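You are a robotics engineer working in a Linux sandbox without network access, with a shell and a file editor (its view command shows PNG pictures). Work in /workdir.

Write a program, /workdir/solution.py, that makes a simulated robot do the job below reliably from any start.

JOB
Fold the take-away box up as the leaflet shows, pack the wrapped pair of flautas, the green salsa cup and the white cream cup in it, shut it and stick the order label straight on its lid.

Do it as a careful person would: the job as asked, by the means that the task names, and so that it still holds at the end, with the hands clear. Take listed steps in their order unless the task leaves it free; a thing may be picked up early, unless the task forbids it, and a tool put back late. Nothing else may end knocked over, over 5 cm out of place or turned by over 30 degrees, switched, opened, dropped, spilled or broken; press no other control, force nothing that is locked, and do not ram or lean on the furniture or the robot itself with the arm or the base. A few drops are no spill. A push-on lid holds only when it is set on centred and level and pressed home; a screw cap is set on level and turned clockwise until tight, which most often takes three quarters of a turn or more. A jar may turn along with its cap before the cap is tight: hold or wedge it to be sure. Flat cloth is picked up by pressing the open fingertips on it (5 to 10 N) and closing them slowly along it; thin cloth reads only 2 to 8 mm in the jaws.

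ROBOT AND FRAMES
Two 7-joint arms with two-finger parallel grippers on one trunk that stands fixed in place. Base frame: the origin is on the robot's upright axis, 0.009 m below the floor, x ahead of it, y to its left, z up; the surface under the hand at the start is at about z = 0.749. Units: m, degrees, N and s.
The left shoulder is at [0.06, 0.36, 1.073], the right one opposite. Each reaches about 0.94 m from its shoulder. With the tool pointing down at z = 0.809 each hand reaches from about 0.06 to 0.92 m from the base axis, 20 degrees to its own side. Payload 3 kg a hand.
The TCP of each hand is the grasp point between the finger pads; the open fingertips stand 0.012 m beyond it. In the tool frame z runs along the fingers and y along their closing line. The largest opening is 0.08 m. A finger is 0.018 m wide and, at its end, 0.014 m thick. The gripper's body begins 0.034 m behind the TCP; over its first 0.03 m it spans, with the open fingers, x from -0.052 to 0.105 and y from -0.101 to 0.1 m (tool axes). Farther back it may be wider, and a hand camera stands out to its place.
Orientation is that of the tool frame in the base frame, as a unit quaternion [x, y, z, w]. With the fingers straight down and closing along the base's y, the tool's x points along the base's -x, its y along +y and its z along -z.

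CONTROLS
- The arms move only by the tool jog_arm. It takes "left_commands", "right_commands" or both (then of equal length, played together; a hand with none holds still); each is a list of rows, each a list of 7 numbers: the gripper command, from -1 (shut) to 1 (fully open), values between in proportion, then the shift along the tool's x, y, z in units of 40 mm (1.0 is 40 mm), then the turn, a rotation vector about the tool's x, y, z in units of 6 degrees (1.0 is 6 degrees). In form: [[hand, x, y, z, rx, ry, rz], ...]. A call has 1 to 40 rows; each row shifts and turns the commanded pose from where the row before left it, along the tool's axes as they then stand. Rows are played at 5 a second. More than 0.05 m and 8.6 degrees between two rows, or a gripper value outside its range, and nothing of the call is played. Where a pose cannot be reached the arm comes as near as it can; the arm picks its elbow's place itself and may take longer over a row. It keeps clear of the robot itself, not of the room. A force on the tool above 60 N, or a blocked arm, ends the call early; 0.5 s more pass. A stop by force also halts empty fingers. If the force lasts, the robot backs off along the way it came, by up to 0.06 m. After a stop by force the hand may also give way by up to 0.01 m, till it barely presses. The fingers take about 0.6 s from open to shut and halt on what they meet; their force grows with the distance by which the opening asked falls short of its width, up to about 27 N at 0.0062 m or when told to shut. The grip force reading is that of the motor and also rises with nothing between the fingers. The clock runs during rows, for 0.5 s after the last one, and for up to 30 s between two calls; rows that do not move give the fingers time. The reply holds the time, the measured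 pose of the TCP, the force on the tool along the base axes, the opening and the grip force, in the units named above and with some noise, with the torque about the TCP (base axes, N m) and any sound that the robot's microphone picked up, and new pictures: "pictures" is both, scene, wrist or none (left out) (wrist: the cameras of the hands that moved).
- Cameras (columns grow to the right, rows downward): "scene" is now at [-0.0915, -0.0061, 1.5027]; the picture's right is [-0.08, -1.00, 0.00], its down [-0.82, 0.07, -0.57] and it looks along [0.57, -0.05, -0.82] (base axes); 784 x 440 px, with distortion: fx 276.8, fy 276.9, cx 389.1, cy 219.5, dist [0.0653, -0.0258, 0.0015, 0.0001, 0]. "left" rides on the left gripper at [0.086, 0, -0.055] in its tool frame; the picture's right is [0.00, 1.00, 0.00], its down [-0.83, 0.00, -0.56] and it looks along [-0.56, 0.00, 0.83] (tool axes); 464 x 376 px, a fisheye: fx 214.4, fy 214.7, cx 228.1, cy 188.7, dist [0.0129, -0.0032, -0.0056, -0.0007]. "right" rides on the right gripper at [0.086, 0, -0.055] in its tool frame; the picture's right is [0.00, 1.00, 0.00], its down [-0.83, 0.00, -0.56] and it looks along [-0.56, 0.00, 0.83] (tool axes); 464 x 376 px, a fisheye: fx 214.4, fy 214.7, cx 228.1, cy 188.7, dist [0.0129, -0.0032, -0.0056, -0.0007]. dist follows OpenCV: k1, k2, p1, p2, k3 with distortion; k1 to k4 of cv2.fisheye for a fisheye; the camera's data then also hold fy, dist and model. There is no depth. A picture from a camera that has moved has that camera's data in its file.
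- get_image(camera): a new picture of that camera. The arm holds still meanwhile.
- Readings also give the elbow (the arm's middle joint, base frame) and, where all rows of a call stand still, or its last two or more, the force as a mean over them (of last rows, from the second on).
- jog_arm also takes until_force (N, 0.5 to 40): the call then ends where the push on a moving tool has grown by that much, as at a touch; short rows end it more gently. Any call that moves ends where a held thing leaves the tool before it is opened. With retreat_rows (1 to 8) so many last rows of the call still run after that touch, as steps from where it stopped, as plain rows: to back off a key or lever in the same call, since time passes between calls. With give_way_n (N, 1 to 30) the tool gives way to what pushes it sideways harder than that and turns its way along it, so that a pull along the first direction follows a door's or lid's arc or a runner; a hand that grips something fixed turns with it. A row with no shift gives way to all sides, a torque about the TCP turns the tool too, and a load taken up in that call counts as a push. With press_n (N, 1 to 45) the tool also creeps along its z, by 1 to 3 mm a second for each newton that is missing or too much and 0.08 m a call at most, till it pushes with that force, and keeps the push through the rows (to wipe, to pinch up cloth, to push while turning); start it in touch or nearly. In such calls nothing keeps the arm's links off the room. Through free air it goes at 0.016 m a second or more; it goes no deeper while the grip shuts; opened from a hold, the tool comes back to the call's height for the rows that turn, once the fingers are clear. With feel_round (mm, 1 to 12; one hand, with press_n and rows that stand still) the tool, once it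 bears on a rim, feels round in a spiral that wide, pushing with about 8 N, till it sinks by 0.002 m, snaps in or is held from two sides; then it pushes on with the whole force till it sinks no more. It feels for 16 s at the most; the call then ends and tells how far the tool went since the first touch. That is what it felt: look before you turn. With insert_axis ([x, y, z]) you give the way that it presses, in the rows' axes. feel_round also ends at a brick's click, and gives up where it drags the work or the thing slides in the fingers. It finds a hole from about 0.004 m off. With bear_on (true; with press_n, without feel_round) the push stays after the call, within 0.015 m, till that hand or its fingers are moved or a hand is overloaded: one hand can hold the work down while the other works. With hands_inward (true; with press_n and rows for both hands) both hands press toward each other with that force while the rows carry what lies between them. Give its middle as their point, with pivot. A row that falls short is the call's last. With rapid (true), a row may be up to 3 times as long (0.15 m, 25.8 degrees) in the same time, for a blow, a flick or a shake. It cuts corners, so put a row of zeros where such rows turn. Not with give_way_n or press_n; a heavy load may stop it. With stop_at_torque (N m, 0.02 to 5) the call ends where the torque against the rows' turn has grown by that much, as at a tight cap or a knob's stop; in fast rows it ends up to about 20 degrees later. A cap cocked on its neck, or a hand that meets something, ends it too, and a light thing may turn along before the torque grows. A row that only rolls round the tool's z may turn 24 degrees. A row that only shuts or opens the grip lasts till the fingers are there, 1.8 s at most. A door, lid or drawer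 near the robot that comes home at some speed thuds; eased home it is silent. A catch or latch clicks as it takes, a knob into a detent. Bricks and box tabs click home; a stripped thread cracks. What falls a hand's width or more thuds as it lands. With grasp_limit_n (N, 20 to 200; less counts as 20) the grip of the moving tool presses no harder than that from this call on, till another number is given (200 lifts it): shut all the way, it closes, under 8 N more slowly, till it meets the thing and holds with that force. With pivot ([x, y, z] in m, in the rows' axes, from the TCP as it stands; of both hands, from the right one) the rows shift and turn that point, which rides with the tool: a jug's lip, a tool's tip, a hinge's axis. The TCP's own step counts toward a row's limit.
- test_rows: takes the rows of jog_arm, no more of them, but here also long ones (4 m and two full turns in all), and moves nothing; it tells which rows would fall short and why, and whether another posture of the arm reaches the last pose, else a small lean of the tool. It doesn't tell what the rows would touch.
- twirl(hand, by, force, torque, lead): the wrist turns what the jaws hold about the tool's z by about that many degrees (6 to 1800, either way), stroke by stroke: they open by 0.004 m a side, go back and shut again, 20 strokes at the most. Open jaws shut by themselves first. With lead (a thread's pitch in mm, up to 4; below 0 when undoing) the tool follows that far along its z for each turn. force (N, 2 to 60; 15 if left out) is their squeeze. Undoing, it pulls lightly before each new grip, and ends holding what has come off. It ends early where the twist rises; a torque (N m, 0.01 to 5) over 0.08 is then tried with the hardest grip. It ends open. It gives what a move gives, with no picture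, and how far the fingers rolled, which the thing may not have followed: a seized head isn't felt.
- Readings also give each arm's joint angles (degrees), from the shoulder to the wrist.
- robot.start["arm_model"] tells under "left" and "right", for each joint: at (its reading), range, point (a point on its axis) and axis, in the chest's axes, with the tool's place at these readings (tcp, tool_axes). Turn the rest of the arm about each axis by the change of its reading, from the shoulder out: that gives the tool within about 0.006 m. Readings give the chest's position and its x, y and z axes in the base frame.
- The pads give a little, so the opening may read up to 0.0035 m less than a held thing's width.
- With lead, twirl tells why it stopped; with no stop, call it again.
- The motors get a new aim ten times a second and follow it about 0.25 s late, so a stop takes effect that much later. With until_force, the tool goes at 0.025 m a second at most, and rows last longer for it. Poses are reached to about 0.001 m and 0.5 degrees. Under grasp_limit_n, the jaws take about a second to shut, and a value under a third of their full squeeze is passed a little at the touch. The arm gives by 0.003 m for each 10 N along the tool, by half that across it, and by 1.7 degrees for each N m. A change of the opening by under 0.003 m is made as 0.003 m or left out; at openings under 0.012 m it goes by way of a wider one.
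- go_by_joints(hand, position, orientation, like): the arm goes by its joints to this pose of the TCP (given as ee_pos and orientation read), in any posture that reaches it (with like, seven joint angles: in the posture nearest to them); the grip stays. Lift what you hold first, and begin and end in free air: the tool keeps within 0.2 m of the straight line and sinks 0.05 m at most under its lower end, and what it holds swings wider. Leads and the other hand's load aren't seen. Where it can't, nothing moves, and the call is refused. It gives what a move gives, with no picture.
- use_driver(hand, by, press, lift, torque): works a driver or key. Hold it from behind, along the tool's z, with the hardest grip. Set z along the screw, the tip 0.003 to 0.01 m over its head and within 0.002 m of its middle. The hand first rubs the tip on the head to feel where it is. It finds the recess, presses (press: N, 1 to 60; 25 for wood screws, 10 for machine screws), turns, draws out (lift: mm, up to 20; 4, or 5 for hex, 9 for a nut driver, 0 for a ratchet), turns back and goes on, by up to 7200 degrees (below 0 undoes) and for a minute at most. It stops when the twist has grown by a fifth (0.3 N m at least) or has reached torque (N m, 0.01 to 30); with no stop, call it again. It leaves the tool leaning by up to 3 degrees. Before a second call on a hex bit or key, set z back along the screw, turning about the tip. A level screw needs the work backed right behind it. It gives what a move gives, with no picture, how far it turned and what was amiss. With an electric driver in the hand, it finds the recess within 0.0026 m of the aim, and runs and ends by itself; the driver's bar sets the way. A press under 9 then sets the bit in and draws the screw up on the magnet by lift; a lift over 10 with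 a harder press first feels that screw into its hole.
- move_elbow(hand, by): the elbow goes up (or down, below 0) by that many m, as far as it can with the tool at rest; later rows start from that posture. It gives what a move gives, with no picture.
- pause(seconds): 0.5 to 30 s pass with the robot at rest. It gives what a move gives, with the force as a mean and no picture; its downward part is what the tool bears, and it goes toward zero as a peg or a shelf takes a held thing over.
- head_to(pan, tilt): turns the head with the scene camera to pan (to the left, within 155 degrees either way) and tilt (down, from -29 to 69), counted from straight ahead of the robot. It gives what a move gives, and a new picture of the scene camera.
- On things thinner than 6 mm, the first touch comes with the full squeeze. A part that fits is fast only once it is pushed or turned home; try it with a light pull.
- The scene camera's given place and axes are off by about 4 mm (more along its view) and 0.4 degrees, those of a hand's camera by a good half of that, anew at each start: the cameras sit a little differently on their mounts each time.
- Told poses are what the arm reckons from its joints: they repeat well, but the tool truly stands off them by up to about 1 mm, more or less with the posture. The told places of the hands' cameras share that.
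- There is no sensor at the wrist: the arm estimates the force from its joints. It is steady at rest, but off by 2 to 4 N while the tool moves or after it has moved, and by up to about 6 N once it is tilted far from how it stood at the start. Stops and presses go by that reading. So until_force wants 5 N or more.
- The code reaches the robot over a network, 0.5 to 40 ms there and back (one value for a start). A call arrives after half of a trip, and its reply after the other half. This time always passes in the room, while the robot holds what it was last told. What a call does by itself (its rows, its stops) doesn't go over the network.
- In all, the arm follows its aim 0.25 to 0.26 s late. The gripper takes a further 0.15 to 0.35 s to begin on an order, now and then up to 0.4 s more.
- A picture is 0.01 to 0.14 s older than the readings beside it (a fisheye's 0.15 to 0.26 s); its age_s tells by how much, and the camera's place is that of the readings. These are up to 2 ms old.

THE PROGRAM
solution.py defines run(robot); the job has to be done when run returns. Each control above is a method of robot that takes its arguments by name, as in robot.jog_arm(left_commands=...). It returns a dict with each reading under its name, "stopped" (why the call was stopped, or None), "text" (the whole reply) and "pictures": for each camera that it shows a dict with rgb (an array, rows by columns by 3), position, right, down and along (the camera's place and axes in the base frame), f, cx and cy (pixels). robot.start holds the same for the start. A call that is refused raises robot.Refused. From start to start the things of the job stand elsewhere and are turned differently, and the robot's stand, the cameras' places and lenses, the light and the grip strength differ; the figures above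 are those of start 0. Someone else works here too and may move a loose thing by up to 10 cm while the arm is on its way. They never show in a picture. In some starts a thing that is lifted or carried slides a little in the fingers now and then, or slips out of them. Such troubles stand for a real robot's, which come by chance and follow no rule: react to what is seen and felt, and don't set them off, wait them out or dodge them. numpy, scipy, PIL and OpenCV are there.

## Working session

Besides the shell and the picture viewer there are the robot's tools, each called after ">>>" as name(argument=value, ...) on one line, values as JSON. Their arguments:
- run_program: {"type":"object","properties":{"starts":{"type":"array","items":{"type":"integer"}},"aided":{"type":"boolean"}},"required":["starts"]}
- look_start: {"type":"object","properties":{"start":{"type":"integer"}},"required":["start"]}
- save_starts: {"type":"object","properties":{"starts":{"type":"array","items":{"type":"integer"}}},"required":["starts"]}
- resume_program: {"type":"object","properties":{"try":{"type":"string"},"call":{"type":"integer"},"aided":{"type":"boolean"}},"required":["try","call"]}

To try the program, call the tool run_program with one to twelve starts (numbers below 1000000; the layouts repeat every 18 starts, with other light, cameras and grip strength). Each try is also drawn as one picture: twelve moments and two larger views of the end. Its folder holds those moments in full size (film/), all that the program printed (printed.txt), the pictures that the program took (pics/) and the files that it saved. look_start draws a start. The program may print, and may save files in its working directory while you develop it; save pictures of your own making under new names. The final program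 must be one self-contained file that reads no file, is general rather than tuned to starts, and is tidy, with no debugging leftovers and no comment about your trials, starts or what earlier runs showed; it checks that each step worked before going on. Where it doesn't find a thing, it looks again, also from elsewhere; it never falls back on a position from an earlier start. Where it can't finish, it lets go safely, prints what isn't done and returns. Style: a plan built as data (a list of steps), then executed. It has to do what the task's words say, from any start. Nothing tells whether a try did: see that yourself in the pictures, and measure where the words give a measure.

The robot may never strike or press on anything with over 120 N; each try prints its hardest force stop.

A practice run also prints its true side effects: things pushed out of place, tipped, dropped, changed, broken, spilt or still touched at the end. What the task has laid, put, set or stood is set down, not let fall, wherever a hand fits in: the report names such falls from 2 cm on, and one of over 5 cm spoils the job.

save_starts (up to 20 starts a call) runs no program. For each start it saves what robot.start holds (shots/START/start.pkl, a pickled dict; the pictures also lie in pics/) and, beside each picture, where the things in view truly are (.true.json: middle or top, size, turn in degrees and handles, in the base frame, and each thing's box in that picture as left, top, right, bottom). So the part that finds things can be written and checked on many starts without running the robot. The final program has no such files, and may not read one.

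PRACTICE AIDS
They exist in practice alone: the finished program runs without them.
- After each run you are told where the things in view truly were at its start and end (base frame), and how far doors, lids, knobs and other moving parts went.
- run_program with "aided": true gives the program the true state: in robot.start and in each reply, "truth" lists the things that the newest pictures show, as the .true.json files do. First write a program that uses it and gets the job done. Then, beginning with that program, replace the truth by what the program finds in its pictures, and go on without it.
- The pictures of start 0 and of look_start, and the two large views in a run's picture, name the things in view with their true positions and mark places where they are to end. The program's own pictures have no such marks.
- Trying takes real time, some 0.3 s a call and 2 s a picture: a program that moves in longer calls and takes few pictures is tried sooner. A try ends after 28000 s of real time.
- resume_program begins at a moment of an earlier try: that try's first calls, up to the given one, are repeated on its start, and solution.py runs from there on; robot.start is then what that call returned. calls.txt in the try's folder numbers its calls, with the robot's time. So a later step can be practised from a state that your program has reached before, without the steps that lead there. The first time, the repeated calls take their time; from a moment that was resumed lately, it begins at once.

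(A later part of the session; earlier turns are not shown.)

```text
truly, parts that move: take-away box back wall turns from 90 (shut) to 0 (open) degrees: -0 at the start, -0 to 135.5 on the way, 90.7 at the end; take-away box right back ear turns from 90 (shut) to 0 (open) degrees: 0 at the start, 0 to 128.4 on the way, 89.6 at the end; take-away box right outer wall turns from 90 (shut) to 0 (open) degrees: 0 at the start, 0 to 90.9 on the way, 89.8 at the end; take-away box lid turns from 90 (shut) to 0 (open) degrees: 0 at the start, -99.4 to 91.5 on the way, 91.5 at the end; take-away box right lid wing turns from 90 (shut) to 0 (open) degrees: 0 at the start, -2 to 148 on the way, 89.1 at the end; take-away box right wall top turns from 90 (shut) to 0 (open) degrees: 0 at the start, 0 to 79.7 on the way, 73.4 at the end; take-away box right inner wall turns from 90 (shut) to 0 (open) degrees: 0 at the start, 0 to 119 on the way, 105.7 at the end; take-away box left back ear turns from 90 (shut) to 0 (open) degrees: 0 at the start, 0 to 134.2 on the way, 89.5 at the end
The box is folded, packed, shut and labelled.

start 158: the program ran to its end; ended at 747 s after 512 calls; force stops 0; side effects: none; picture: runs/190_start158/film.png
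truly, at the start (base frame, m): take-away box middle [0.506, -0.002, 0.741], turned -96.0 degrees; wrapped pair of flautas middle [0.502, 0.328, 0.76], turned -78.0 degrees; take-away box inside top [0.509, -0.003, 0.743], turned -96.0 degrees; green salsa cup middle [0.4, 0.346, 0.76], turned -78.0 degrees; white cream cup middle [0.415, 0.272, 0.76], turned -78.0 degrees; order label middle [0.583, -0.401, 0.815], turned -75.0 degrees; pink prep board middle [0.447, 0.317, 0.743], turned -78.0 degrees; take-away box left inner wall middle [0.528, 0.196, 0.741], turned to 0.0 degrees (shut 90.0, open 0.0); take-away box right back ear middle [0.583, -0.134, 0.741], turned to 0.0 degrees (shut 90.0, open 0.0); take-away box left wall top middle [0.524, 0.162, 0.741], turned to 0.0 degrees (shut 90.0, open 0.0); take-away box left front ear middle [0.428, 0.13, 0.741], turned to -0.0 degrees (shut 90.0, open 0.0); take-away box right outer wall middle [0.491, -0.131, 0.741], turned to 0.0 degrees (shut 90.0, open 0.0); take-away box back wall middle [0.598, -0.013, 0.741], turned to -0.0 degrees (shut 90.0, open 0.0); take-away box right lid wing middle [0.677, -0.133, 0.741], turned to 0.0 degrees (shut 90.0, open 0.0); take-away box right wall top middle [0.487, -0.166, 0.741], turned to 0.0 degrees (shut 90.0, open 0.0); take-away box left outer wall middle [0.52, 0.127, 0.741], turned to 0.0 degrees (shut 90.0, open 0.0)
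truly, at the end (base frame, m): order label middle [0.45, -0.053, 0.804], turned -89.0 degrees; take-away box right wall top middle [0.451, -0.115, 0.804], turned to 86.6 degrees (shut 90.0, open 0.0); take-away box lid middle [0.45, -0.02, 0.802], turned to 91.5 degrees (shut 90.0, open 0.0); take-away box left wall top middle [0.448, 0.075, 0.805], turned to 83.4 degrees (shut 90.0, open 0.0); take-away box back wall middle [0.511, -0.019, 0.773], turned to 90.7 degrees (shut 90.0, open 0.0); take-away box right outer wall middle [0.451, -0.118, 0.773], turned to 89.6 degrees (shut 90.0, open 0.0); take-away box right lid wing middle [0.452, -0.107, 0.778], turned to 89.1 degrees (shut 90.0, open 0.0); take-away box right inner wall middle [0.451, -0.111, 0.774], turned to 92.8 degrees (shut 90.0, open 0.0); take-away box left inner wall middle [0.448, 0.071, 0.774], turned to 95.9 degrees (shut 90.0, open 0.0); take-away box left outer wall middle [0.448, 0.079, 0.773], turned to 89.6 degrees (shut 90.0, open 0.0); take-away box tuck flap middle [0.391, -0.021, 0.771], turned to 88.1 degrees (shut 90.0, open 0.0); take-away box front wall middle [0.388, -0.021, 0.772], turned to 89.4 degrees (shut 90.0, open 0.0); label feeder middle [0.609, -0.395, 0.777], turned -75.0 degrees; pink prep board middle [0.447, 0.317, 0.743], turned -78.0 degrees; box leaflet middle [0.905, 0.101, 0.872], turned -89.0 degrees
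truly, parts that move: take-away box left inner wall turns from 90 (shut) to 0 (open) degrees: 0 at the start, 0 to 112 on the way, 95.9 at the end; take-away box right back ear turns from 90 (shut) to 0 (open) degrees: 0 at the start, 0 to 131.1 on the way, 89.5 at the end; take-away box left wall top turns from 90 (shut) to 0 (open) degrees: 0 at the start, 0 to 99.1 on the way, 83.4 at the end; take-away box left front ear turns from 90 (shut) to 0 (open) degrees: -0 at the start, -0 to 140.4 on the way, 89.5 at the end; take-away box right outer wall turns from 90 (shut) to 0 (open) degrees: 0 at the start, -0.1 to 90.8 on the way, 89.6 at the end; take-away box back wall turns from 90 (shut) to 0 (open) degrees: -0 at the start, -0 to 135.6 on the way, 90.7 at the end; take-away box right lid wing turns from 90 (shut) to 0 (open) degrees: 0 at the start, -0.4 to 146.7 on the way, 89.1 at the end; take-away box right wall top turns from 90 (shut) to 0 (open) degrees: 0 at the start, 0 to 99.3 on the way, 86.6 at the end
The box is folded, packed, shut and labelled.

start 159: the program ran to its end; ended at 810 s after 545 calls; force stops 0; side effects: none; picture: runs/190_start159/film.png
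truly, at the start (base frame, m): take-away box middle [0.488, -0.171, 0.737], turned -62.0 degrees; wrapped pair of flautas middle [0.589, 0.214, 0.757], turned 85.0 degrees; take-away box inside top [0.492, -0.169, 0.739], turned -62.0 degrees; green salsa cup middle [0.679, 0.163, 0.756], turned 85.0 degrees; white cream cup middle [0.686, 0.249, 0.756], turned 85.0 degrees; order label middle [0.495, -0.491, 0.811], turned -102.0 degrees; take-away box right front ear middle [0.466, -0.322, 0.737], turned to -0.0 degrees (shut 90.0, open 0.0); take-away box front wall middle [0.407, -0.215, 0.737], turned to 0.0 degrees (shut 90.0, open 0.0); take-away box right outer wall middle [0.55, -0.285, 0.737], turned to 0.0 degrees (shut 90.0, open 0.0); take-away box right wall top middle [0.566, -0.316, 0.737], turned to 0.0 degrees (shut 90.0, open 0.0); pink prep board middle [0.643, 0.209, 0.74], turned 85.0 degrees; take-away box right inner wall middle [0.583, -0.346, 0.737], turned to 0.0 degrees (shut 90.0, open 0.0); label feeder middle [0.52, -0.497, 0.773], turned -102.0 degrees; take-away box right back ear middle [0.627, -0.235, 0.737], turned to 0.0 degrees (shut 90.0, open 0.0); take-away box left front ear middle [0.349, -0.107, 0.737], turned to -0.0 degrees (shut 90.0, open 0.0); take-away box back wall middle [0.57, -0.127, 0.737], turned to -0.0 degrees (shut 90.0, open 0.0)
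truly, at the end (base frame, m): order label middle [0.458, -0.056, 0.8], turned -89.0 degrees; take-away box right wall top middle [0.459, -0.115, 0.8], turned to 88.5 degrees (shut 90.0, open 0.0); take-away box lid middle [0.458, -0.02, 0.798], turned to 91.5 degrees (shut 90.0, open 0.0); take-away box left wall top middle [0.455, 0.075, 0.8], turned to 90.3 degrees (shut 90.0, open 0.0); take-away box back wall middle [0.518, -0.019, 0.769], turned to 90.7 degrees (shut 90.0, open 0.0); take-away box right outer wall middle [0.459, -0.118, 0.769], turned to 89.6 degrees (shut 90.0, open 0.0); take-away box right lid wing middle [0.459, -0.107, 0.775], turned to 89.1 degrees (shut 90.0, open 0.0); take-away box right inner wall middle [0.459, -0.111, 0.769], turned to 90.8 degrees (shut 90.0, open 0.0); take-away box left inner wall middle [0.455, 0.071, 0.769], turned to 89.1 degrees (shut 90.0, open 0.0); take-away box left outer wall middle [0.455, 0.079, 0.769], turned to 89.6 degrees (shut 90.0, open 0.0); take-away box tuck flap middle [0.398, -0.021, 0.768], turned to 88.1 degrees (shut 90.0, open 0.0); take-away box front wall middle [0.395, -0.021, 0.769], turned to 89.4 degrees (shut 90.0, open 0.0); pink prep board middle [0.643, 0.209, 0.74], turned 85.0 degrees; label feeder middle [0.52, -0.497, 0.773], turned -102.0 degrees
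truly, parts that move: take-away box right front ear turns from 90 (shut) to 0 (open) degrees: -0 at the start, -0 to 139.3 on the way, 89.5 at the end; take-away box front wall turns from 90 (shut) to 0 (open) degrees: 0 at the start, -13.6 to 89.5 on the way, 89.4 at the end; take-away box right outer wall turns from 90 (shut) to 0 (open) degrees: 0 at the start, 0 to 91 on the way, 89.6 at the end; take-away box right wall top turns from 90 (shut) to 0 (open) degrees: 0 at the start, 0 to 98.9 on the way, 88.5 at the end; take-away box right inner wall turns from 90 (shut) to 0 (open) degrees: 0 at the start, 0 to 107 on the way, 90.8 at the end; take-away box right back ear turns from 90 (shut) to 0 (open) degrees: 0 at the start, 0 to 131.1 on the way, 89.5 at the end; take-away box left front ear turns from 90 (shut) to 0 (open) degrees: -0 at the start, -0 to 142.5 on the way, 89.5 at the end; take-away box back wall turns from 90 (shut) to 0 (open) degrees: -0 at the start, -0 to 134.5 on the way, 90.7 at the end
The box is folded, packed, shut and labelled.

start 160: the program ran to its end; ended at 779 s after 527 calls; force stops 0; side effects: none; picture: runs/190_start160/film.png
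truly, at the start (base frame, m): take-away box middle [0.429, -0.102, 0.738], turned -96.0 degrees; wrapped pair of flautas middle [0.469, 0.309, 0.757], turned -12.0 degrees; take-away box inside top [0.433, -0.103, 0.739], turned -96.0 degrees; green salsa cup middle [0.41, 0.23, 0.758], turned -12.0 degrees; white cream cup middle [0.49, 0.213, 0.758], turned -12.0 degrees; order label middle [0.426, -0.557, 0.811], turned -72.0 degrees; take-away box right back ear middle [0.507, -0.234, 0.738], turned to 0.0 degrees (shut 90.0, open 0.0); take-away box right wall top middle [0.412, -0.266, 0.738], turned to 0.0 degrees (shut 90.0, open 0.0); take-away box right inner wall middle [0.408, -0.3, 0.738], turned to 0.0 degrees (shut 90.0, open 0.0); take-away box right outer wall middle [0.415, -0.232, 0.738], turned to 0.0 degrees (shut 90.0, open 0.0); take-away box right lid wing middle [0.602, -0.232, 0.738], turned to 0.0 degrees (shut 90.0, open 0.0); take-away box right front ear middle [0.325, -0.214, 0.738], turned to -0.0 degrees (shut 90.0, open 0.0); take-away box back wall middle [0.522, -0.112, 0.738], turned to -0.0 degrees (shut 90.0, open 0.0); striped tortilla cloth middle [0.695, 0.37, 0.754], its own corners [[0.8, 0.332, 0.74], [0.75, 0.413, 0.743], [0.646, 0.344, 0.744], [0.732, 0.366, 0.759]], 19% lying open; take-away box lid middle [0.613, -0.122, 0.738], turned to -0.0 degrees (shut 90.0, open 0.0); label feeder middle [0.451, -0.549, 0.774], turned -72.0 degrees
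truly, at the end (base frame, m): order label middle [0.457, -0.055, 0.8], turned -89.0 degrees; take-away box right wall top middle [0.457, -0.114, 0.801], turned to 81.9 degrees (shut 90.0, open 0.0); take-away box lid middle [0.455, -0.019, 0.798], turned to 91.5 degrees (shut 90.0, open 0.0); take-away box left wall top middle [0.451, 0.076, 0.801], turned to 83.5 degrees (shut 90.0, open 0.0); take-away box back wall middle [0.515, -0.017, 0.769], turned to 90.7 degrees (shut 90.0, open 0.0); take-away box right outer wall middle [0.457, -0.117, 0.77], turned to 89.6 degrees (shut 90.0, open 0.0); take-away box right lid wing middle [0.457, -0.106, 0.775], turned to 89.1 degrees (shut 90.0, open 0.0); take-away box right inner wall middle [0.457, -0.11, 0.771], turned to 97.4 degrees (shut 90.0, open 0.0); take-away box left inner wall middle [0.451, 0.073, 0.771], turned to 95.8 degrees (shut 90.0, open 0.0); take-away box left outer wall middle [0.451, 0.08, 0.77], turned to 89.6 degrees (shut 90.0, open 0.0); take-away box tuck flap middle [0.395, -0.02, 0.768], turned to 88.1 degrees (shut 90.0, open 0.0); take-away box front wall middle [0.392, -0.021, 0.769], turned to 89.4 degrees (shut 90.0, open 0.0); pink prep board middle [0.458, 0.259, 0.74], turned -12.0 degrees; label feeder middle [0.451, -0.549, 0.774], turned -72.0 degrees; box leaflet middle [0.892, -0.057, 0.869], turned -93.0 degrees; striped tortilla cloth middle [0.695, 0.37, 0.754], its own corners [[0.8, 0.332, 0.74], [0.75, 0.413, 0.743], [0.646, 0.344, 0.744], [0.732, 0.366, 0.759]], 19% lying open
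truly, parts that move: take-away box right back ear turns from 90 (shut) to 0 (open) degrees: 0 at the start, 0 to 132.1 on the way, 89.6 at the end; take-away box right wall top turns from 90 (shut) to 0 (open) degrees: 0 at the start, 0 to 99.3 on the way, 81.9 at the end; take-away box right inner wall turns from 90 (shut) to 0 (open) degrees: 0 at the start, 0 to 118.9 on the way, 97.4 at the end; take-away box right outer wall turns from 90 (shut) to 0 (open) degrees: 0 at the start, -0.1 to 90.9 on the way, 89.6 at the end; take-away box right lid wing turns from 90 (shut) to 0 (open) degrees: 0 at the start, 0 to 145 on the way, 89.1 at the end; take-away box right front ear turns from 90 (shut) to 0 (open) degrees: -0 at the start, -0 to 141.1 on the way, 89.5 at the end; take-away box back wall turns from 90 (shut) to 0 (open) degrees: -0 at the start, -0 to 134.7 on the way, 90.7 at the end; take-away box lid turns from 90 (shut) to 0 (open) degrees: -0 at the start, -99.4 to 91.5 on the way, 91.5 at the end
The box is folded, packed, shut and labelled.

start 161: the program ran to its end; ended at 758 s after 503 calls; force stops 0; side effects: none; picture: runs/190_start161/film.png
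truly, at the start (base frame, m): take-away box middle [0.583, -0.175, 0.742], turned -84.0 degrees; wrapped pair of flautas middle [0.595, 0.194, 0.762], turned -101.0 degrees; take-away box inside top [0.587, -0.175, 0.744], turned -84.0 degrees; green salsa cup middle [0.513, 0.254, 0.762], turned -101.0 degrees; white cream cup middle [0.497, 0.169, 0.762], turned -101.0 degrees; order label middle [0.576, -0.539, 0.816], turned -102.0 degrees; pink prep board middle [0.543, 0.204, 0.745], turned -101.0 degrees; take-away box left inner wall middle [0.561, 0.023, 0.742], turned to 0.0 degrees (shut 90.0, open 0.0); take-away box left wall top middle [0.564, -0.011, 0.742], turned to 0.0 degrees (shut 90.0, open 0.0); take-away box right front ear middle [0.506, -0.307, 0.742], turned to -0.0 degrees (shut 90.0, open 0.0); take-away box left outer wall middle [0.568, -0.046, 0.742], turned to 0.0 degrees (shut 90.0, open 0.0); take-away box front wall middle [0.491, -0.185, 0.742], turned to 0.0 degrees (shut 90.0, open 0.0); take-away box right outer wall middle [0.598, -0.304, 0.742], turned to 0.0 degrees (shut 90.0, open 0.0); take-away box right wall top middle [0.602, -0.339, 0.742], turned to 0.0 degrees (shut 90.0, open 0.0); take-away box left front ear middle [0.478, -0.064, 0.742], turned to -0.0 degrees (shut 90.0, open 0.0); take-away box right inner wall middle [0.606, -0.373, 0.742], turned to 0.0 degrees (shut 90.0, open 0.0)
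truly, at the end (base frame, m): order label middle [0.476, -0.068, 0.805], turned -89.0 degrees; take-away box right wall top middle [0.476, -0.129, 0.805], turned to 88.4 degrees (shut 90.0, open 0.0); take-away box lid middle [0.476, -0.034, 0.803], turned to 91.5 degrees (shut 90.0, open 0.0); take-away box left wall top middle [0.474, 0.061, 0.805], turned to 90.1 degrees (shut 90.0, open 0.0); take-away box back wall middle [0.536, -0.033, 0.774], turned to 90.7 degrees (shut 90.0, open 0.0); take-away box right outer wall middle [0.476, -0.132, 0.774], turned to 89.6 degrees (shut 90.0, open 0.0); take-away box right lid wing middle [0.476, -0.121, 0.779], turned to 89.1 degrees (shut 90.0, open 0.0); take-away box right inner wall middle [0.476, -0.125, 0.774], turned to 91.0 degrees (shut 90.0, open 0.0); take-away box left inner wall middle [0.474, 0.058, 0.774], turned to 89.2 degrees (shut 90.0, open 0.0); take-away box left outer wall middle [0.474, 0.065, 0.774], turned to 89.6 degrees (shut 90.0, open 0.0); take-away box tuck flap middle [0.416, -0.034, 0.772], turned to 88.1 degrees (shut 90.0, open 0.0); take-away box front wall middle [0.413, -0.034, 0.773], turned to 89.4 degrees (shut 90.0, open 0.0); pink prep board middle [0.543, 0.204, 0.745], turned -101.0 degrees; label feeder middle [0.602, -0.544, 0.778], turned -102.0 degrees; box leaflet middle [0.978, -0.051, 0.873], turned -83.0 degrees
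truly, parts that move: take-away box left inner wall turns from 90 (shut) to 0 (open) degrees: 0 at the start, 0 to 107.8 on the way, 89.2 at the end; take-away box left wall top turns from 90 (shut) to 0 (open) degrees: 0 at the start, 0 to 99.3 on the way, 90.1 at the end; take-away box right front ear turns from 90 (shut) to 0 (open) degrees: -0 at the start, -0 to 141.4 on the way, 89.5 at the end; take-away box left outer wall turns from 90 (shut) to 0 (open) degrees: 0 at the start, -0.3 to 90.4 on the way, 89.6 at the end; take-away box front wall turns from 90 (shut) to 0 (open) degrees: 0 at the start, -13.6 to 90 on the way, 89.4 at the end; take-away box right outer wall turns from 90 (shut) to 0 (open) degrees: 0 at the start, -0.1 to 90.8 on the way, 89.6 at the end; take-away box right wall top turns from 90 (shut) to 0 (open) degrees: 0 at the start, 0 to 99.4 on the way, 88.4 at the end; take-away box left front ear turns from 90 (shut) to 0 (open) degrees: -0 at the start, -0 to 138.2 on the way, 89.5 at the end
The box is folded, packed, shut and labelled.

start 162: the program ran to its end; ended at 758 s after 515 calls; force stops 0; side effects: none; picture: runs/190_start162/film.png
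truly, at the start (base frame, m): take-away box middle [0.387, -0.082, 0.75], turned -80.0 degrees; wrapped pair of flautas middle [0.486, 0.282, 0.77], turned -81.0 degrees; take-away box inside top [0.391, -0.081, 0.752], turned -80.0 degrees; green salsa cup middle [0.379, 0.308, 0.769], turned -81.0 degrees; white cream cup middle [0.393, 0.223, 0.769], turned -81.0 degrees; order label middle [0.407, -0.47, 0.824], turned -85.0 degrees; take-away box right back ear middle [0.498, -0.187, 0.75], turned to 0.0 degrees (shut 90.0, open 0.0); take-away box right lid wing middle [0.588, -0.159, 0.75], turned to 0.0 degrees (shut 90.0, open 0.0); take-away box right wall top middle [0.415, -0.244, 0.75], turned to 0.0 degrees (shut 90.0, open 0.0); take-away box right inner wall middle [0.42, -0.278, 0.75], turned to 0.0 degrees (shut 90.0, open 0.0); take-away box right outer wall middle [0.409, -0.21, 0.75], turned to 0.0 degrees (shut 90.0, open 0.0); take-away box lid middle [0.568, -0.051, 0.75], turned to -0.0 degrees (shut 90.0, open 0.0); take-away box back wall middle [0.478, -0.066, 0.75], turned to -0.0 degrees (shut 90.0, open 0.0); take-away box tuck flap middle [0.655, -0.036, 0.75], turned to -0.0 degrees (shut 90.0, open 0.0); label feeder middle [0.432, -0.468, 0.786], turned -85.0 degrees; box leaflet middle [0.822, -0.069, 0.881], turned -96.0 degrees
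truly, at the end (base frame, m): order label middle [0.419, -0.015, 0.813], turned -88.0 degrees; take-away box right wall top middle [0.417, -0.073, 0.813], turned to 87.0 degrees (shut 90.0, open 0.0); take-away box lid middle [0.416, 0.022, 0.811], turned to 91.5 degrees (shut 90.0, open 0.0); take-away box left wall top middle [0.413, 0.117, 0.813], turned to 90.4 degrees (shut 90.0, open 0.0); take-away box back wall middle [0.476, 0.023, 0.782], turned to 90.7 degrees (shut 90.0, open 0.0); take-away box right outer wall middle [0.417, -0.077, 0.782], turned to 89.6 degrees (shut 90.0, open 0.0); take-away box right lid wing middle [0.418, -0.065, 0.787], turned to 89.1 degrees (shut 90.0, open 0.0); take-away box right inner wall middle [0.417, -0.069, 0.782], turned to 92.3 degrees (shut 90.0, open 0.0); take-away box left inner wall middle [0.413, 0.113, 0.782], turned to 88.9 degrees (shut 90.0, open 0.0); take-away box left outer wall middle [0.413, 0.12, 0.782], turned to 89.6 degrees (shut 90.0, open 0.0); take-away box tuck flap middle [0.356, 0.021, 0.78], turned to 88.1 degrees (shut 90.0, open 0.0); take-away box front wall middle [0.353, 0.02, 0.781], turned to 89.4 degrees (shut 90.0, open 0.0); pink prep board middle [0.427, 0.272, 0.753], turned -81.0 degrees; label feeder middle [0.432, -0.468, 0.786], turned -85.0 degrees; box leaflet middle [0.822, -0.069, 0.881], turned -96.0 degrees; striped tortilla cloth middle [0.624, 0.428, 0.767], its own corners [[0.728, 0.387, 0.753], [0.68, 0.469, 0.755], [0.574, 0.402, 0.756], [0.661, 0.422, 0.771]], 19% lying open
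truly, parts that move: take-away box right back ear turns from 90 (shut) to 0 (open) degrees: 0 at the start, 0 to 131.2 on the way, 89.5 at the end; take-away box right lid wing turns from 90 (shut) to 0 (open) degrees: 0 at the start, 0 to 146.2 on the way, 89.1 at the end; take-away box right wall top turns from 90 (shut) to 0 (open) degrees: 0 at the start, 0 to 99.4 on the way, 87 at the end; take-away box right inner wall turns from 90 (shut) to 0 (open) degrees: 0 at the start, 0 to 110.8 on the way, 92.3 at the end; take-away box right outer wall turns from 90 (shut) to 0 (open) degrees: 0 at the start, -0.2 to 91 on the way, 89.6 at the end; take-away box lid turns from 90 (shut) to 0 (open) degrees: -0 at the start, -100.1 to 91.5 on the way, 91.5 at the end; take-away box back wall turns from 90 (shut) to 0 (open) degrees: -0 at the start, -0 to 135.7 on the way, 90.7 at the end; take-away box tuck flap turns from 90 (shut) to 0 (open) degrees: -0 at the start, -0 to 124.4 on the way, 88.1 at the end
The box is folded, packed, shut and labelled.

start 163: the program ran to its end; ended at 767 s after 512 calls; force stops 0; side effects: none; picture: runs/190_start163/film.png
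truly, at the start (base frame, m): take-away box middle [0.5, -0.256, 0.743], turned -62.0 degrees; wrapped pair of flautas middle [0.57, 0.17, 0.762], turned -91.0 degrees; take-away box inside top [0.504, -0.255, 0.744], turned -62.0 degrees; green salsa cup middle [0.477, 0.214, 0.762], turned -91.0 degrees; white cream cup middle [0.475, 0.13, 0.762], turned -91.0 degrees; order label middle [0.431, -0.565, 0.817], turned -98.0 degrees; take-away box front wall middle [0.418, -0.3, 0.743], turned to 0.0 degrees (shut 90.0, open 0.0); take-away box right front ear middle [0.476, -0.407, 0.743], turned to -0.0 degrees (shut 90.0, open 0.0); take-away box right outer wall middle [0.561, -0.372, 0.743], turned to 0.0 degrees (shut 90.0, open 0.0); pink prep board middle [0.516, 0.171, 0.745], turned -91.0 degrees; take-away box left front ear middle [0.362, -0.191, 0.743], turned to -0.0 degrees (shut 90.0, open 0.0); take-away box right wall top middle [0.577, -0.402, 0.743], turned to 0.0 degrees (shut 90.0, open 0.0); label feeder middle [0.456, -0.568, 0.779], turned -98.0 degrees; take-away box right inner wall middle [0.593, -0.433, 0.743], turned to 0.0 degrees (shut 90.0, open 0.0); take-away box left outer wall middle [0.44, -0.141, 0.743], turned to 0.0 degrees (shut 90.0, open 0.0); take-away box back wall middle [0.583, -0.213, 0.743], turned to -0.0 degrees (shut 90.0, open 0.0)
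truly, at the end (base frame, m): order label middle [0.459, -0.089, 0.805], turned -88.0 degrees; take-away box right wall top middle [0.459, -0.148, 0.806], turned to 82.5 degrees (shut 90.0, open 0.0); take-away box lid middle [0.457, -0.053, 0.804], turned to 91.5 degrees (shut 90.0, open 0.0); take-away box left wall top middle [0.454, 0.043, 0.806], turned to 90.2 degrees (shut 90.0, open 0.0); take-away box back wall middle [0.518, -0.051, 0.775], turned to 90.7 degrees (shut 90.0, open 0.0); take-away box right outer wall middle [0.459, -0.151, 0.775], turned to 89.6 degrees (shut 90.0, open 0.0); take-away box right lid wing middle [0.459, -0.14, 0.78], turned to 89.1 degrees (shut 90.0, open 0.0); take-away box right inner wall middle [0.459, -0.144, 0.776], turned to 96.8 degrees (shut 90.0, open 0.0); take-away box left inner wall middle [0.454, 0.039, 0.775], turned to 89.2 degrees (shut 90.0, open 0.0); take-away box left outer wall middle [0.454, 0.046, 0.775], turned to 89.6 degrees (shut 90.0, open 0.0); take-away box tuck flap middle [0.398, -0.054, 0.773], turned to 88.1 degrees (shut 90.0, open 0.0); take-away box front wall middle [0.395, -0.054, 0.774], turned to 89.4 degrees (shut 90.0, open 0.0); pink prep board middle [0.516, 0.171, 0.745], turned -91.0 degrees; label feeder middle [0.457, -0.569, 0.779], turned -98.0 degrees
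truly, parts that move: take-away box front wall turns from 90 (shut) to 0 (open) degrees: 0 at the start, -13.9 to 89.6 on the way, 89.4 at the end; take-away box right front ear turns from 90 (shut) to 0 (open) degrees: -0 at the start, -0 to 138.6 on the way, 89.5 at the end; take-away box right outer wall turns from 90 (shut) to 0 (open) degrees: 0 at the start, 0 to 91 on the way, 89.6 at the end; take-away box left front ear turns from 90 (shut) to 0 (open) degrees: -0 at the start, -0 to 141.4 on the way, 89.5 at the end; take-away box right wall top turns from 90 (shut) to 0 (open) degrees: 0 at the start, 0 to 99.1 on the way, 82.5 at the end; take-away box right inner wall turns from 90 (shut) to 0 (open) degrees: 0 at the start, 0 to 110.8 on the way, 96.8 at the end; take-away box left outer wall turns from 90 (shut) to 0 (open) degrees: 0 at the start, -0.3 to 90.4 on the way, 89.6 at the end; take-away box back wall turns from 90 (shut) to 0 (open) degrees: -0 at the start, -0 to 135.1 on the way, 90.7 at the end
Trying to pack the cream cup: the cream cup is no longer to be seen
The box is folded, packed, shut and labelled.

start 164: the program ran to its end; ended at 83 s after 53 calls; force stops 1, the hardest at 86 N; side effects: none; picture: runs/190_start164/film.png
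truly, at the start (base frame, m): take-away box middle [0.484, -0.249, 0.751], turned -120.0 degrees; wrapped pair of flautas middle [0.453, 0.158, 0.77], turned 64.0 degrees; take-away box inside top [0.487, -0.251, 0.753], turned -120.0 degrees; green salsa cup middle [0.526, 0.074, 0.769], turned 64.0 degrees; white cream cup middle [0.563, 0.151, 0.769], turned 64.0 degrees; order label middle [0.526, -0.589, 0.825], turned -68.0 degrees; take-away box right outer wall middle [0.418, -0.361, 0.751], turned to 0.0 degrees (shut 90.0, open 0.0); take-away box right wall top middle [0.4, -0.391, 0.751], turned to 0.0 degrees (shut 90.0, open 0.0); take-away box right front ear middle [0.343, -0.308, 0.751], turned to -0.0 degrees (shut 90.0, open 0.0); take-away box right back ear middle [0.501, -0.401, 0.751], turned to 0.0 degrees (shut 90.0, open 0.0); take-away box right inner wall middle [0.383, -0.42, 0.751], turned to 0.0 degrees (shut 90.0, open 0.0); take-away box front wall middle [0.404, -0.202, 0.751], turned to 0.0 degrees (shut 90.0, open 0.0); take-away box back wall middle [0.564, -0.296, 0.751], turned to -0.0 degrees (shut 90.0, open 0.0); pink prep board middle [0.506, 0.132, 0.754], turned 64.0 degrees; take-away box right lid wing middle [0.588, -0.438, 0.751], turned to 0.0 degrees (shut 90.0, open 0.0); take-away box lid middle [0.643, -0.342, 0.751], turned to 0.0 degrees (shut 90.0, open 0.0)
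truly, at the end (base frame, m): take-away box middle [0.337, -0.225, 0.806], turned -93.0 degrees; wrapped pair of flautas middle [0.453, 0.158, 0.77], turned 64.0 degrees; take-away box inside top [0.34, -0.225, 0.804], turned -93.0 degrees; green salsa cup middle [0.526, 0.074, 0.769], turned 64.0 degrees; white cream cup middle [0.563, 0.151, 0.769], turned 64.0 degrees; order label middle [0.526, -0.589, 0.825], turned -68.0 degrees; take-away box left front ear middle [0.302, -0.1, 0.888], turned to 0.1 degrees (shut 90.0, open 0.0); take-away box front wall middle [0.295, -0.222, 0.889], turned to 1.1 degrees (shut 90.0, open 0.0); take-away box left outer wall middle [0.344, -0.095, 0.807], turned to 0.1 degrees (shut 90.0, open 0.0); take-away box left wall top middle [0.346, -0.06, 0.807], turned to -0.0 degrees (shut 90.0, open 0.0); label feeder middle [0.55, -0.579, 0.787], turned -68.0 degrees; take-away box right front ear middle [0.289, -0.345, 0.888], turned to 0.0 degrees (shut 90.0, open 0.0); take-away box left inner wall middle [0.348, -0.026, 0.807], turned to 0.0 degrees (shut 90.0, open 0.0); take-away box right inner wall middle [0.327, -0.424, 0.807], turned to 0.0 degrees (shut 90.0, open 0.0); take-away box left back ear middle [0.402, -0.106, 0.752], turned to 0.0 degrees (shut 90.0, open 0.0); take-away box back wall middle [0.397, -0.228, 0.752], turned to 62.6 degrees (shut 90.0, open 0.0)
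truly, parts that move: take-away box right outer wall turns from 90 (shut) to 0 (open) degrees: 0 at the start, -0.1 to 1.5 on the way, 0.4 at the end; take-away box right wall top turns from 90 (shut) to 0 (open) degrees: 0 at the start, 0 to 0 on the way, 0 at the end; take-away box right front ear turns from 90 (shut) to 0 (open) degrees: -0 at the start, -0 to -0 on the way, 0 at the end; take-away box right back ear turns from 90 (shut) to 0 (open) degrees: 0 at the start, 0 to 0 on the way, 0 at the end; take-away box right inner wall turns from 90 (shut) to 0 (open) degrees: 0 at the start, 0 to 0 on the way, 0 at the end; take-away box front wall turns from 90 (shut) to 0 (open) degrees: 0 at the start, -11.7 to 29.2 on the way, 1.1 at the end; take-away box back wall turns from 90 (shut) to 0 (open) degrees: -0 at the start, -0 to 130.9 on the way, 62.6 at the end; take-away box right lid wing turns from 90 (shut) to 0 (open) degrees: 0 at the start, 0 to 0.1 on the way, 0.1 at the end
Trying to bend the back and front walls up: stopped in row 5 (left hand): the force on the tool changed by as much as was asked; the commanded pose now lies on the row's line, as far along as the tool got
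Not done: bend the back and front walls up, hold the front wall, fold the right ears, raise the right side, lock the right side, change hands, turn the left arm, fold the left ears, raise the left side, lock the left side, let go, hold the left wall, make room, fold the right wing, let go, hold the right wall, make room, fold the left wing, make room, fold the tuck flap, let go, pack the flautas, push the flautas to the back, pack the salsa cup, push the salsa cup aside, pack the cream cup, hold the right wall, make room, raise the lid, lower the lid, hold the box down, shut the lid, check the lid, take the label, lay the label, press the label, check the lid

start 165: the program ran to its end; ended at 753 s after 504 calls; force stops 0; side effects: none; picture: runs/190_start165/film.png
truly, at the start (base frame, m): take-away box middle [0.405, -0.004, 0.738], turned -112.0 degrees; wrapped pair of flautas middle [0.313, 0.335, 0.758], turned 85.0 degrees; take-away box inside top [0.408, -0.006, 0.74], turned -112.0 degrees; green salsa cup middle [0.408, 0.286, 0.757], turned 85.0 degrees; white cream cup middle [0.415, 0.367, 0.757], turned 85.0 degrees; order label middle [0.51, -0.446, 0.812], turned -47.0 degrees; take-away box right lid wing middle [0.535, -0.176, 0.738], turned to 0.0 degrees (shut 90.0, open 0.0); take-away box lid middle [0.576, -0.073, 0.738], turned to -0.0 degrees (shut 90.0, open 0.0); take-away box right back ear middle [0.444, -0.152, 0.738], turned to 0.0 degrees (shut 90.0, open 0.0); take-away box back wall middle [0.491, -0.039, 0.738], turned to -0.0 degrees (shut 90.0, open 0.0); take-away box tuck flap middle [0.657, -0.106, 0.738], turned to -0.0 degrees (shut 90.0, open 0.0); striped tortilla cloth middle [0.578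, 0.501, 0.755], its own corners [[0.688, 0.477, 0.741], [0.628, 0.551, 0.743], [0.534, 0.468, 0.744], [0.616, 0.501, 0.759]], 19% lying open; take-away box right outer wall middle [0.356, -0.125, 0.738], turned to 0.0 degrees (shut 90.0, open 0.0); take-away box left inner wall middle [0.479, 0.181, 0.738], turned to 0.0 degrees (shut 90.0, open 0.0); take-away box right wall top middle [0.343, -0.157, 0.738], turned to 0.0 degrees (shut 90.0, open 0.0); pink prep board middle [0.37, 0.33, 0.741], turned 85.0 degrees
truly, at the end (base frame, m): order label middle [0.45, -0.023, 0.801], turned -89.0 degrees; take-away box right wall top middle [0.451, -0.08, 0.801], turned to 88.0 degrees (shut 90.0, open 0.0); take-away box lid middle [0.449, 0.015, 0.799], turned to 91.5 degrees (shut 90.0, open 0.0); take-away box left wall top middle [0.445, 0.11, 0.801], turned to 91.4 degrees (shut 90.0, open 0.0); take-away box back wall middle [0.509, 0.017, 0.77], turned to 90.7 degrees (shut 90.0, open 0.0); take-away box right outer wall middle [0.451, -0.084, 0.77], turned to 89.6 degrees (shut 90.0, open 0.0); take-away box right lid wing middle [0.452, -0.073, 0.775], turned to 89.1 degrees (shut 90.0, open 0.0); take-away box right inner wall middle [0.451, -0.077, 0.77], turned to 91.3 degrees (shut 90.0, open 0.0); take-away box left inner wall middle [0.445, 0.106, 0.77], turned to 88.0 degrees (shut 90.0, open 0.0); take-away box left outer wall middle [0.445, 0.113, 0.77], turned to 89.6 degrees (shut 90.0, open 0.0); take-away box tuck flap middle [0.39, 0.013, 0.768], turned to 88.1 degrees (shut 90.0, open 0.0); take-away box front wall middle [0.386, 0.013, 0.769], turned to 89.4 degrees (shut 90.0, open 0.0); label feeder middle [0.529, -0.428, 0.774], turned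 -47.0 degrees; box leaflet middle [0.871, 0.044, 0.869], turned -70.0 degrees; pink prep board middle [0.37, 0.33, 0.741], turned 85.0 degrees
truly, parts that move: take-away box right lid wing turns from 90 (shut) to 0 (open) degrees: 0 at the start, -0.3 to 145.9 on the way, 89.1 at the end; take-away box lid turns from 90 (shut) to 0 (open) degrees: -0 at the start, -100.1 to 91.5 on the way, 91.5 at the end; take-away box right back ear turns from 90 (shut) to 0 (open) degrees: 0 at the start, 0 to 133 on the way, 89.5 at the end; take-away box back wall turns from 90 (shut) to 0 (open) degrees: -0 at the start, -0 to 135.8 on the way, 90.7 at the end; take-away box tuck flap turns from 90 (shut) to 0 (open) degrees: -0 at the start, -0 to 124.5 on the way, 88.1 at the end; take-away box right outer wall turns from 90 (shut) to 0 (open) degrees: 0 at the start, 0 to 91 on the way, 89.6 at the end; take-away box left inner wall turns from 90 (shut) to 0 (open) degrees: 0 at the start, 0 to 109.7 on the way, 88 at the end; take-away box right wall top turns from 90 (shut) to 0 (open) degrees: 0 at the start, 0 to 99.3 on the way, 88 at the end
The box is folded, packed, shut and labelled.

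start 166: the program ran to its end; ended at 802 s after 528 calls; force stops 0; side effects: none; picture: runs/190_start166/film.png
truly, at the start (base frame, m): take-away box middle [0.425, -0.015, 0.746], turned -76.0 degrees; wrapped pair of flautas middle [0.558, 0.384, 0.766], turned -82.0 degrees; take-away box inside top [0.429, -0.014, 0.747], turned -76.0 degrees; green salsa cup middle [0.46, 0.411, 0.765], turned -82.0 degrees; white cream cup middle [0.47, 0.332, 0.765], turned -82.0 degrees; order label middle [0.485, -0.372, 0.819], turned -89.0 degrees; take-away box right back ear middle [0.544, -0.112, 0.746], turned to 0.0 degrees (shut 90.0, open 0.0); take-away box back wall middle [0.516, 0.007, 0.746], turned to -0.0 degrees (shut 90.0, open 0.0); take-away box right lid wing middle [0.632, -0.078, 0.746], turned to 0.0 degrees (shut 90.0, open 0.0); take-away box right outer wall middle [0.456, -0.141, 0.746], turned to 0.0 degrees (shut 90.0, open 0.0); take-away box lid middle [0.604, 0.029, 0.746], turned to -0.0 degrees (shut 90.0, open 0.0); take-away box right wall top middle [0.465, -0.175, 0.746], turned to 0.0 degrees (shut 90.0, open 0.0); take-away box right inner wall middle [0.473, -0.209, 0.746], turned to 0.0 degrees (shut 90.0, open 0.0); take-away box right front ear middle [0.365, -0.156, 0.746], turned to -0.0 degrees (shut 90.0, open 0.0); take-away box left back ear middle [0.485, 0.126, 0.746], turned to 0.0 degrees (shut 90.0, open 0.0); take-away box tuck flap middle [0.689, 0.05, 0.746], turned to -0.0 degrees (shut 90.0, open 0.0)
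truly, at the end (base frame, m): order label middle [0.477, 0.083, 0.808], turned -92.0 degrees; take-away box right wall top middle [0.474, 0.02, 0.809], turned to 77.4 degrees (shut 90.0, open 0.0); take-away box lid middle [0.478, 0.115, 0.806], turned to 91.5 degrees (shut 90.0, open 0.0); take-away box left wall top middle [0.479, 0.211, 0.809], turned to 89.4 degrees (shut 90.0, open 0.0); take-away box back wall middle [0.538, 0.114, 0.777], turned to 90.7 degrees (shut 90.0, open 0.0); take-away box right outer wall middle [0.474, 0.017, 0.777], turned to 89.7 degrees (shut 90.0, open 0.0); take-away box right lid wing middle [0.475, 0.028, 0.783], turned to 89.1 degrees (shut 90.0, open 0.0); take-away box right inner wall middle [0.474, 0.024, 0.779], turned to 101.8 degrees (shut 90.0, open 0.0); take-away box left inner wall middle [0.479, 0.207, 0.778], turned to 89.9 degrees (shut 90.0, open 0.0); take-away box left outer wall middle [0.48, 0.214, 0.777], turned to 89.6 degrees (shut 90.0, open 0.0); take-away box tuck flap middle [0.418, 0.117, 0.776], turned to 88.1 degrees (shut 90.0, open 0.0); take-away box front wall middle [0.415, 0.117, 0.777], turned to 89.4 degrees (shut 90.0, open 0.0); pink prep board middle [0.505, 0.377, 0.748], turned -82.0 degrees; label feeder middle [0.511, -0.371, 0.782], turned -89.0 degrees; box leaflet middle [0.891, -0.002, 0.877], turned -90.0 degrees
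truly, parts that move: take-away box right back ear turns from 90 (shut) to 0 (open) degrees: 0 at the start, 0 to 127.3 on the way, 89.6 at the end; take-away box back wall turns from 90 (shut) to 0 (open) degrees: -0 at the start, -0 to 130.2 on the way, 90.7 at the end; take-away box right lid wing turns from 90 (shut) to 0 (open) degrees: 0 at the start, 0 to 145.1 on the way, 89.1 at the end; take-away box right outer wall turns from 90 (shut) to 0 (open) degrees: 0 at the start, 0 to 91 on the way, 89.7 at the end; take-away box lid turns from 90 (shut) to 0 (open) degrees: -0 at the start, -101.3 to 91.5 on the way, 91.5 at the end; take-away box right wall top turns from 90 (shut) to 0 (open) degrees: 0 at the start, 0 to 86.5 on the way, 77.4 at the end; take-away box right inner wall turns from 90 (shut) to 0 (open) degrees: 0 at the start, 0 to 120 on the way, 101.8 at the end; take-away box right front ear turns from 90 (shut) to 0 (open) degrees: -0 at the start, -0 to 138.2 on the way, 89.6 at the end
The box is folded, packed, shut and labelled.
```

```bash
cd /workdir && ls runs | tail -14 && ls runs/190_start164 && cut -c1-230 runs/190_start164/calls.txt | tail -40 && cat runs/190_start164/printed.txt
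```

```text
188_start153
189_start153
190_start155
190_start156
190_start157
190_start158
190_start159
190_start160
190_start161
190_start162
190_start163
190_start164
190_start165
190_start166
calls.txt
film
film.png
pics
printed.txt
solution.py
14 17.9 s pause
15 17.9 s get_image
16 18.0 s get_image
17 19.4 s jog_arm
18 20.4 s pause
19 20.5 s get_image
20 20.5 s get_image
21 21.6 s jog_arm
22 23.3 s jog_arm
23 24.2 s jog_arm
24 26.2 s jog_arm
25 30.7 s jog_arm
26 32.9 s jog_arm
27 33.9 s pause
28 34.0 s get_image
29 34.0 s get_image
30 37.7 s jog_arm
31 38.8 s jog_arm
32 40.4 s jog_arm
33 43.1 s jog_arm
34 43.9 s jog_arm
35 46.2 s jog_arm
36 47.5 s jog_arm
37 48.8 s jog_arm
38 50.7 s jog_arm
39 53.7 s jog_arm
40 55.0 s go_by_joints
41 57.2 s jog_arm
42 59.4 s jog_arm
43 60.5 s jog_arm
44 62.7 s jog_arm
45 65.6 s jog_arm
46 68.9 s jog_arm
47 72.8 s jog_arm
48 75.7 s jog_arm
49 76.4 s jog_arm
50 77.7 s jog_arm
51 79.3 s jog_arm
52 81.7 s jog_arm
53 83.2 s jog_arm
Trying to bend the back and front walls up: stopped in row 5 (left hand): the force on the tool changed by as much as was asked; the commanded pose now lies on the row's line, as far along as the tool got
Not done: bend the back and front walls up, hold the front wall, fold the right ears, raise the right side, lock the right side, change hands, turn the left arm, fold the left ears, raise the left side, lock the left side, let go, hold the left wall, make room, fold the right wing, let go, hold the right wall, make room, fold the left wing, make room, fold the tuck flap, let go, pack the flautas, push the flautas to the back, pack the salsa cup, push the salsa cup aside, pack the cream cup, hold the right wall, make room, raise the lid, lower the lid, hold the box down, shut the lid, check the lid, take the label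, lay the label, press the label, check the lid
```

```bash
cd /workdir && wc -l src/*.py && grep -n "^def \|^class " src/g_job.py && cmp <(cat src/*.py) solution.py && echo same
```

```text
   14 src/a_head.py
  250 src/b_motion.py
   52 src/c_box.py
  226 src/d_sight.py
  182 src/e_find.py
  149 src/f_aims.py
  816 src/g_job.py
   76 src/h_plan.py
 1765 total
8:def both(*aims):
12:def need(condition, trouble):
17:class Job:
same
```

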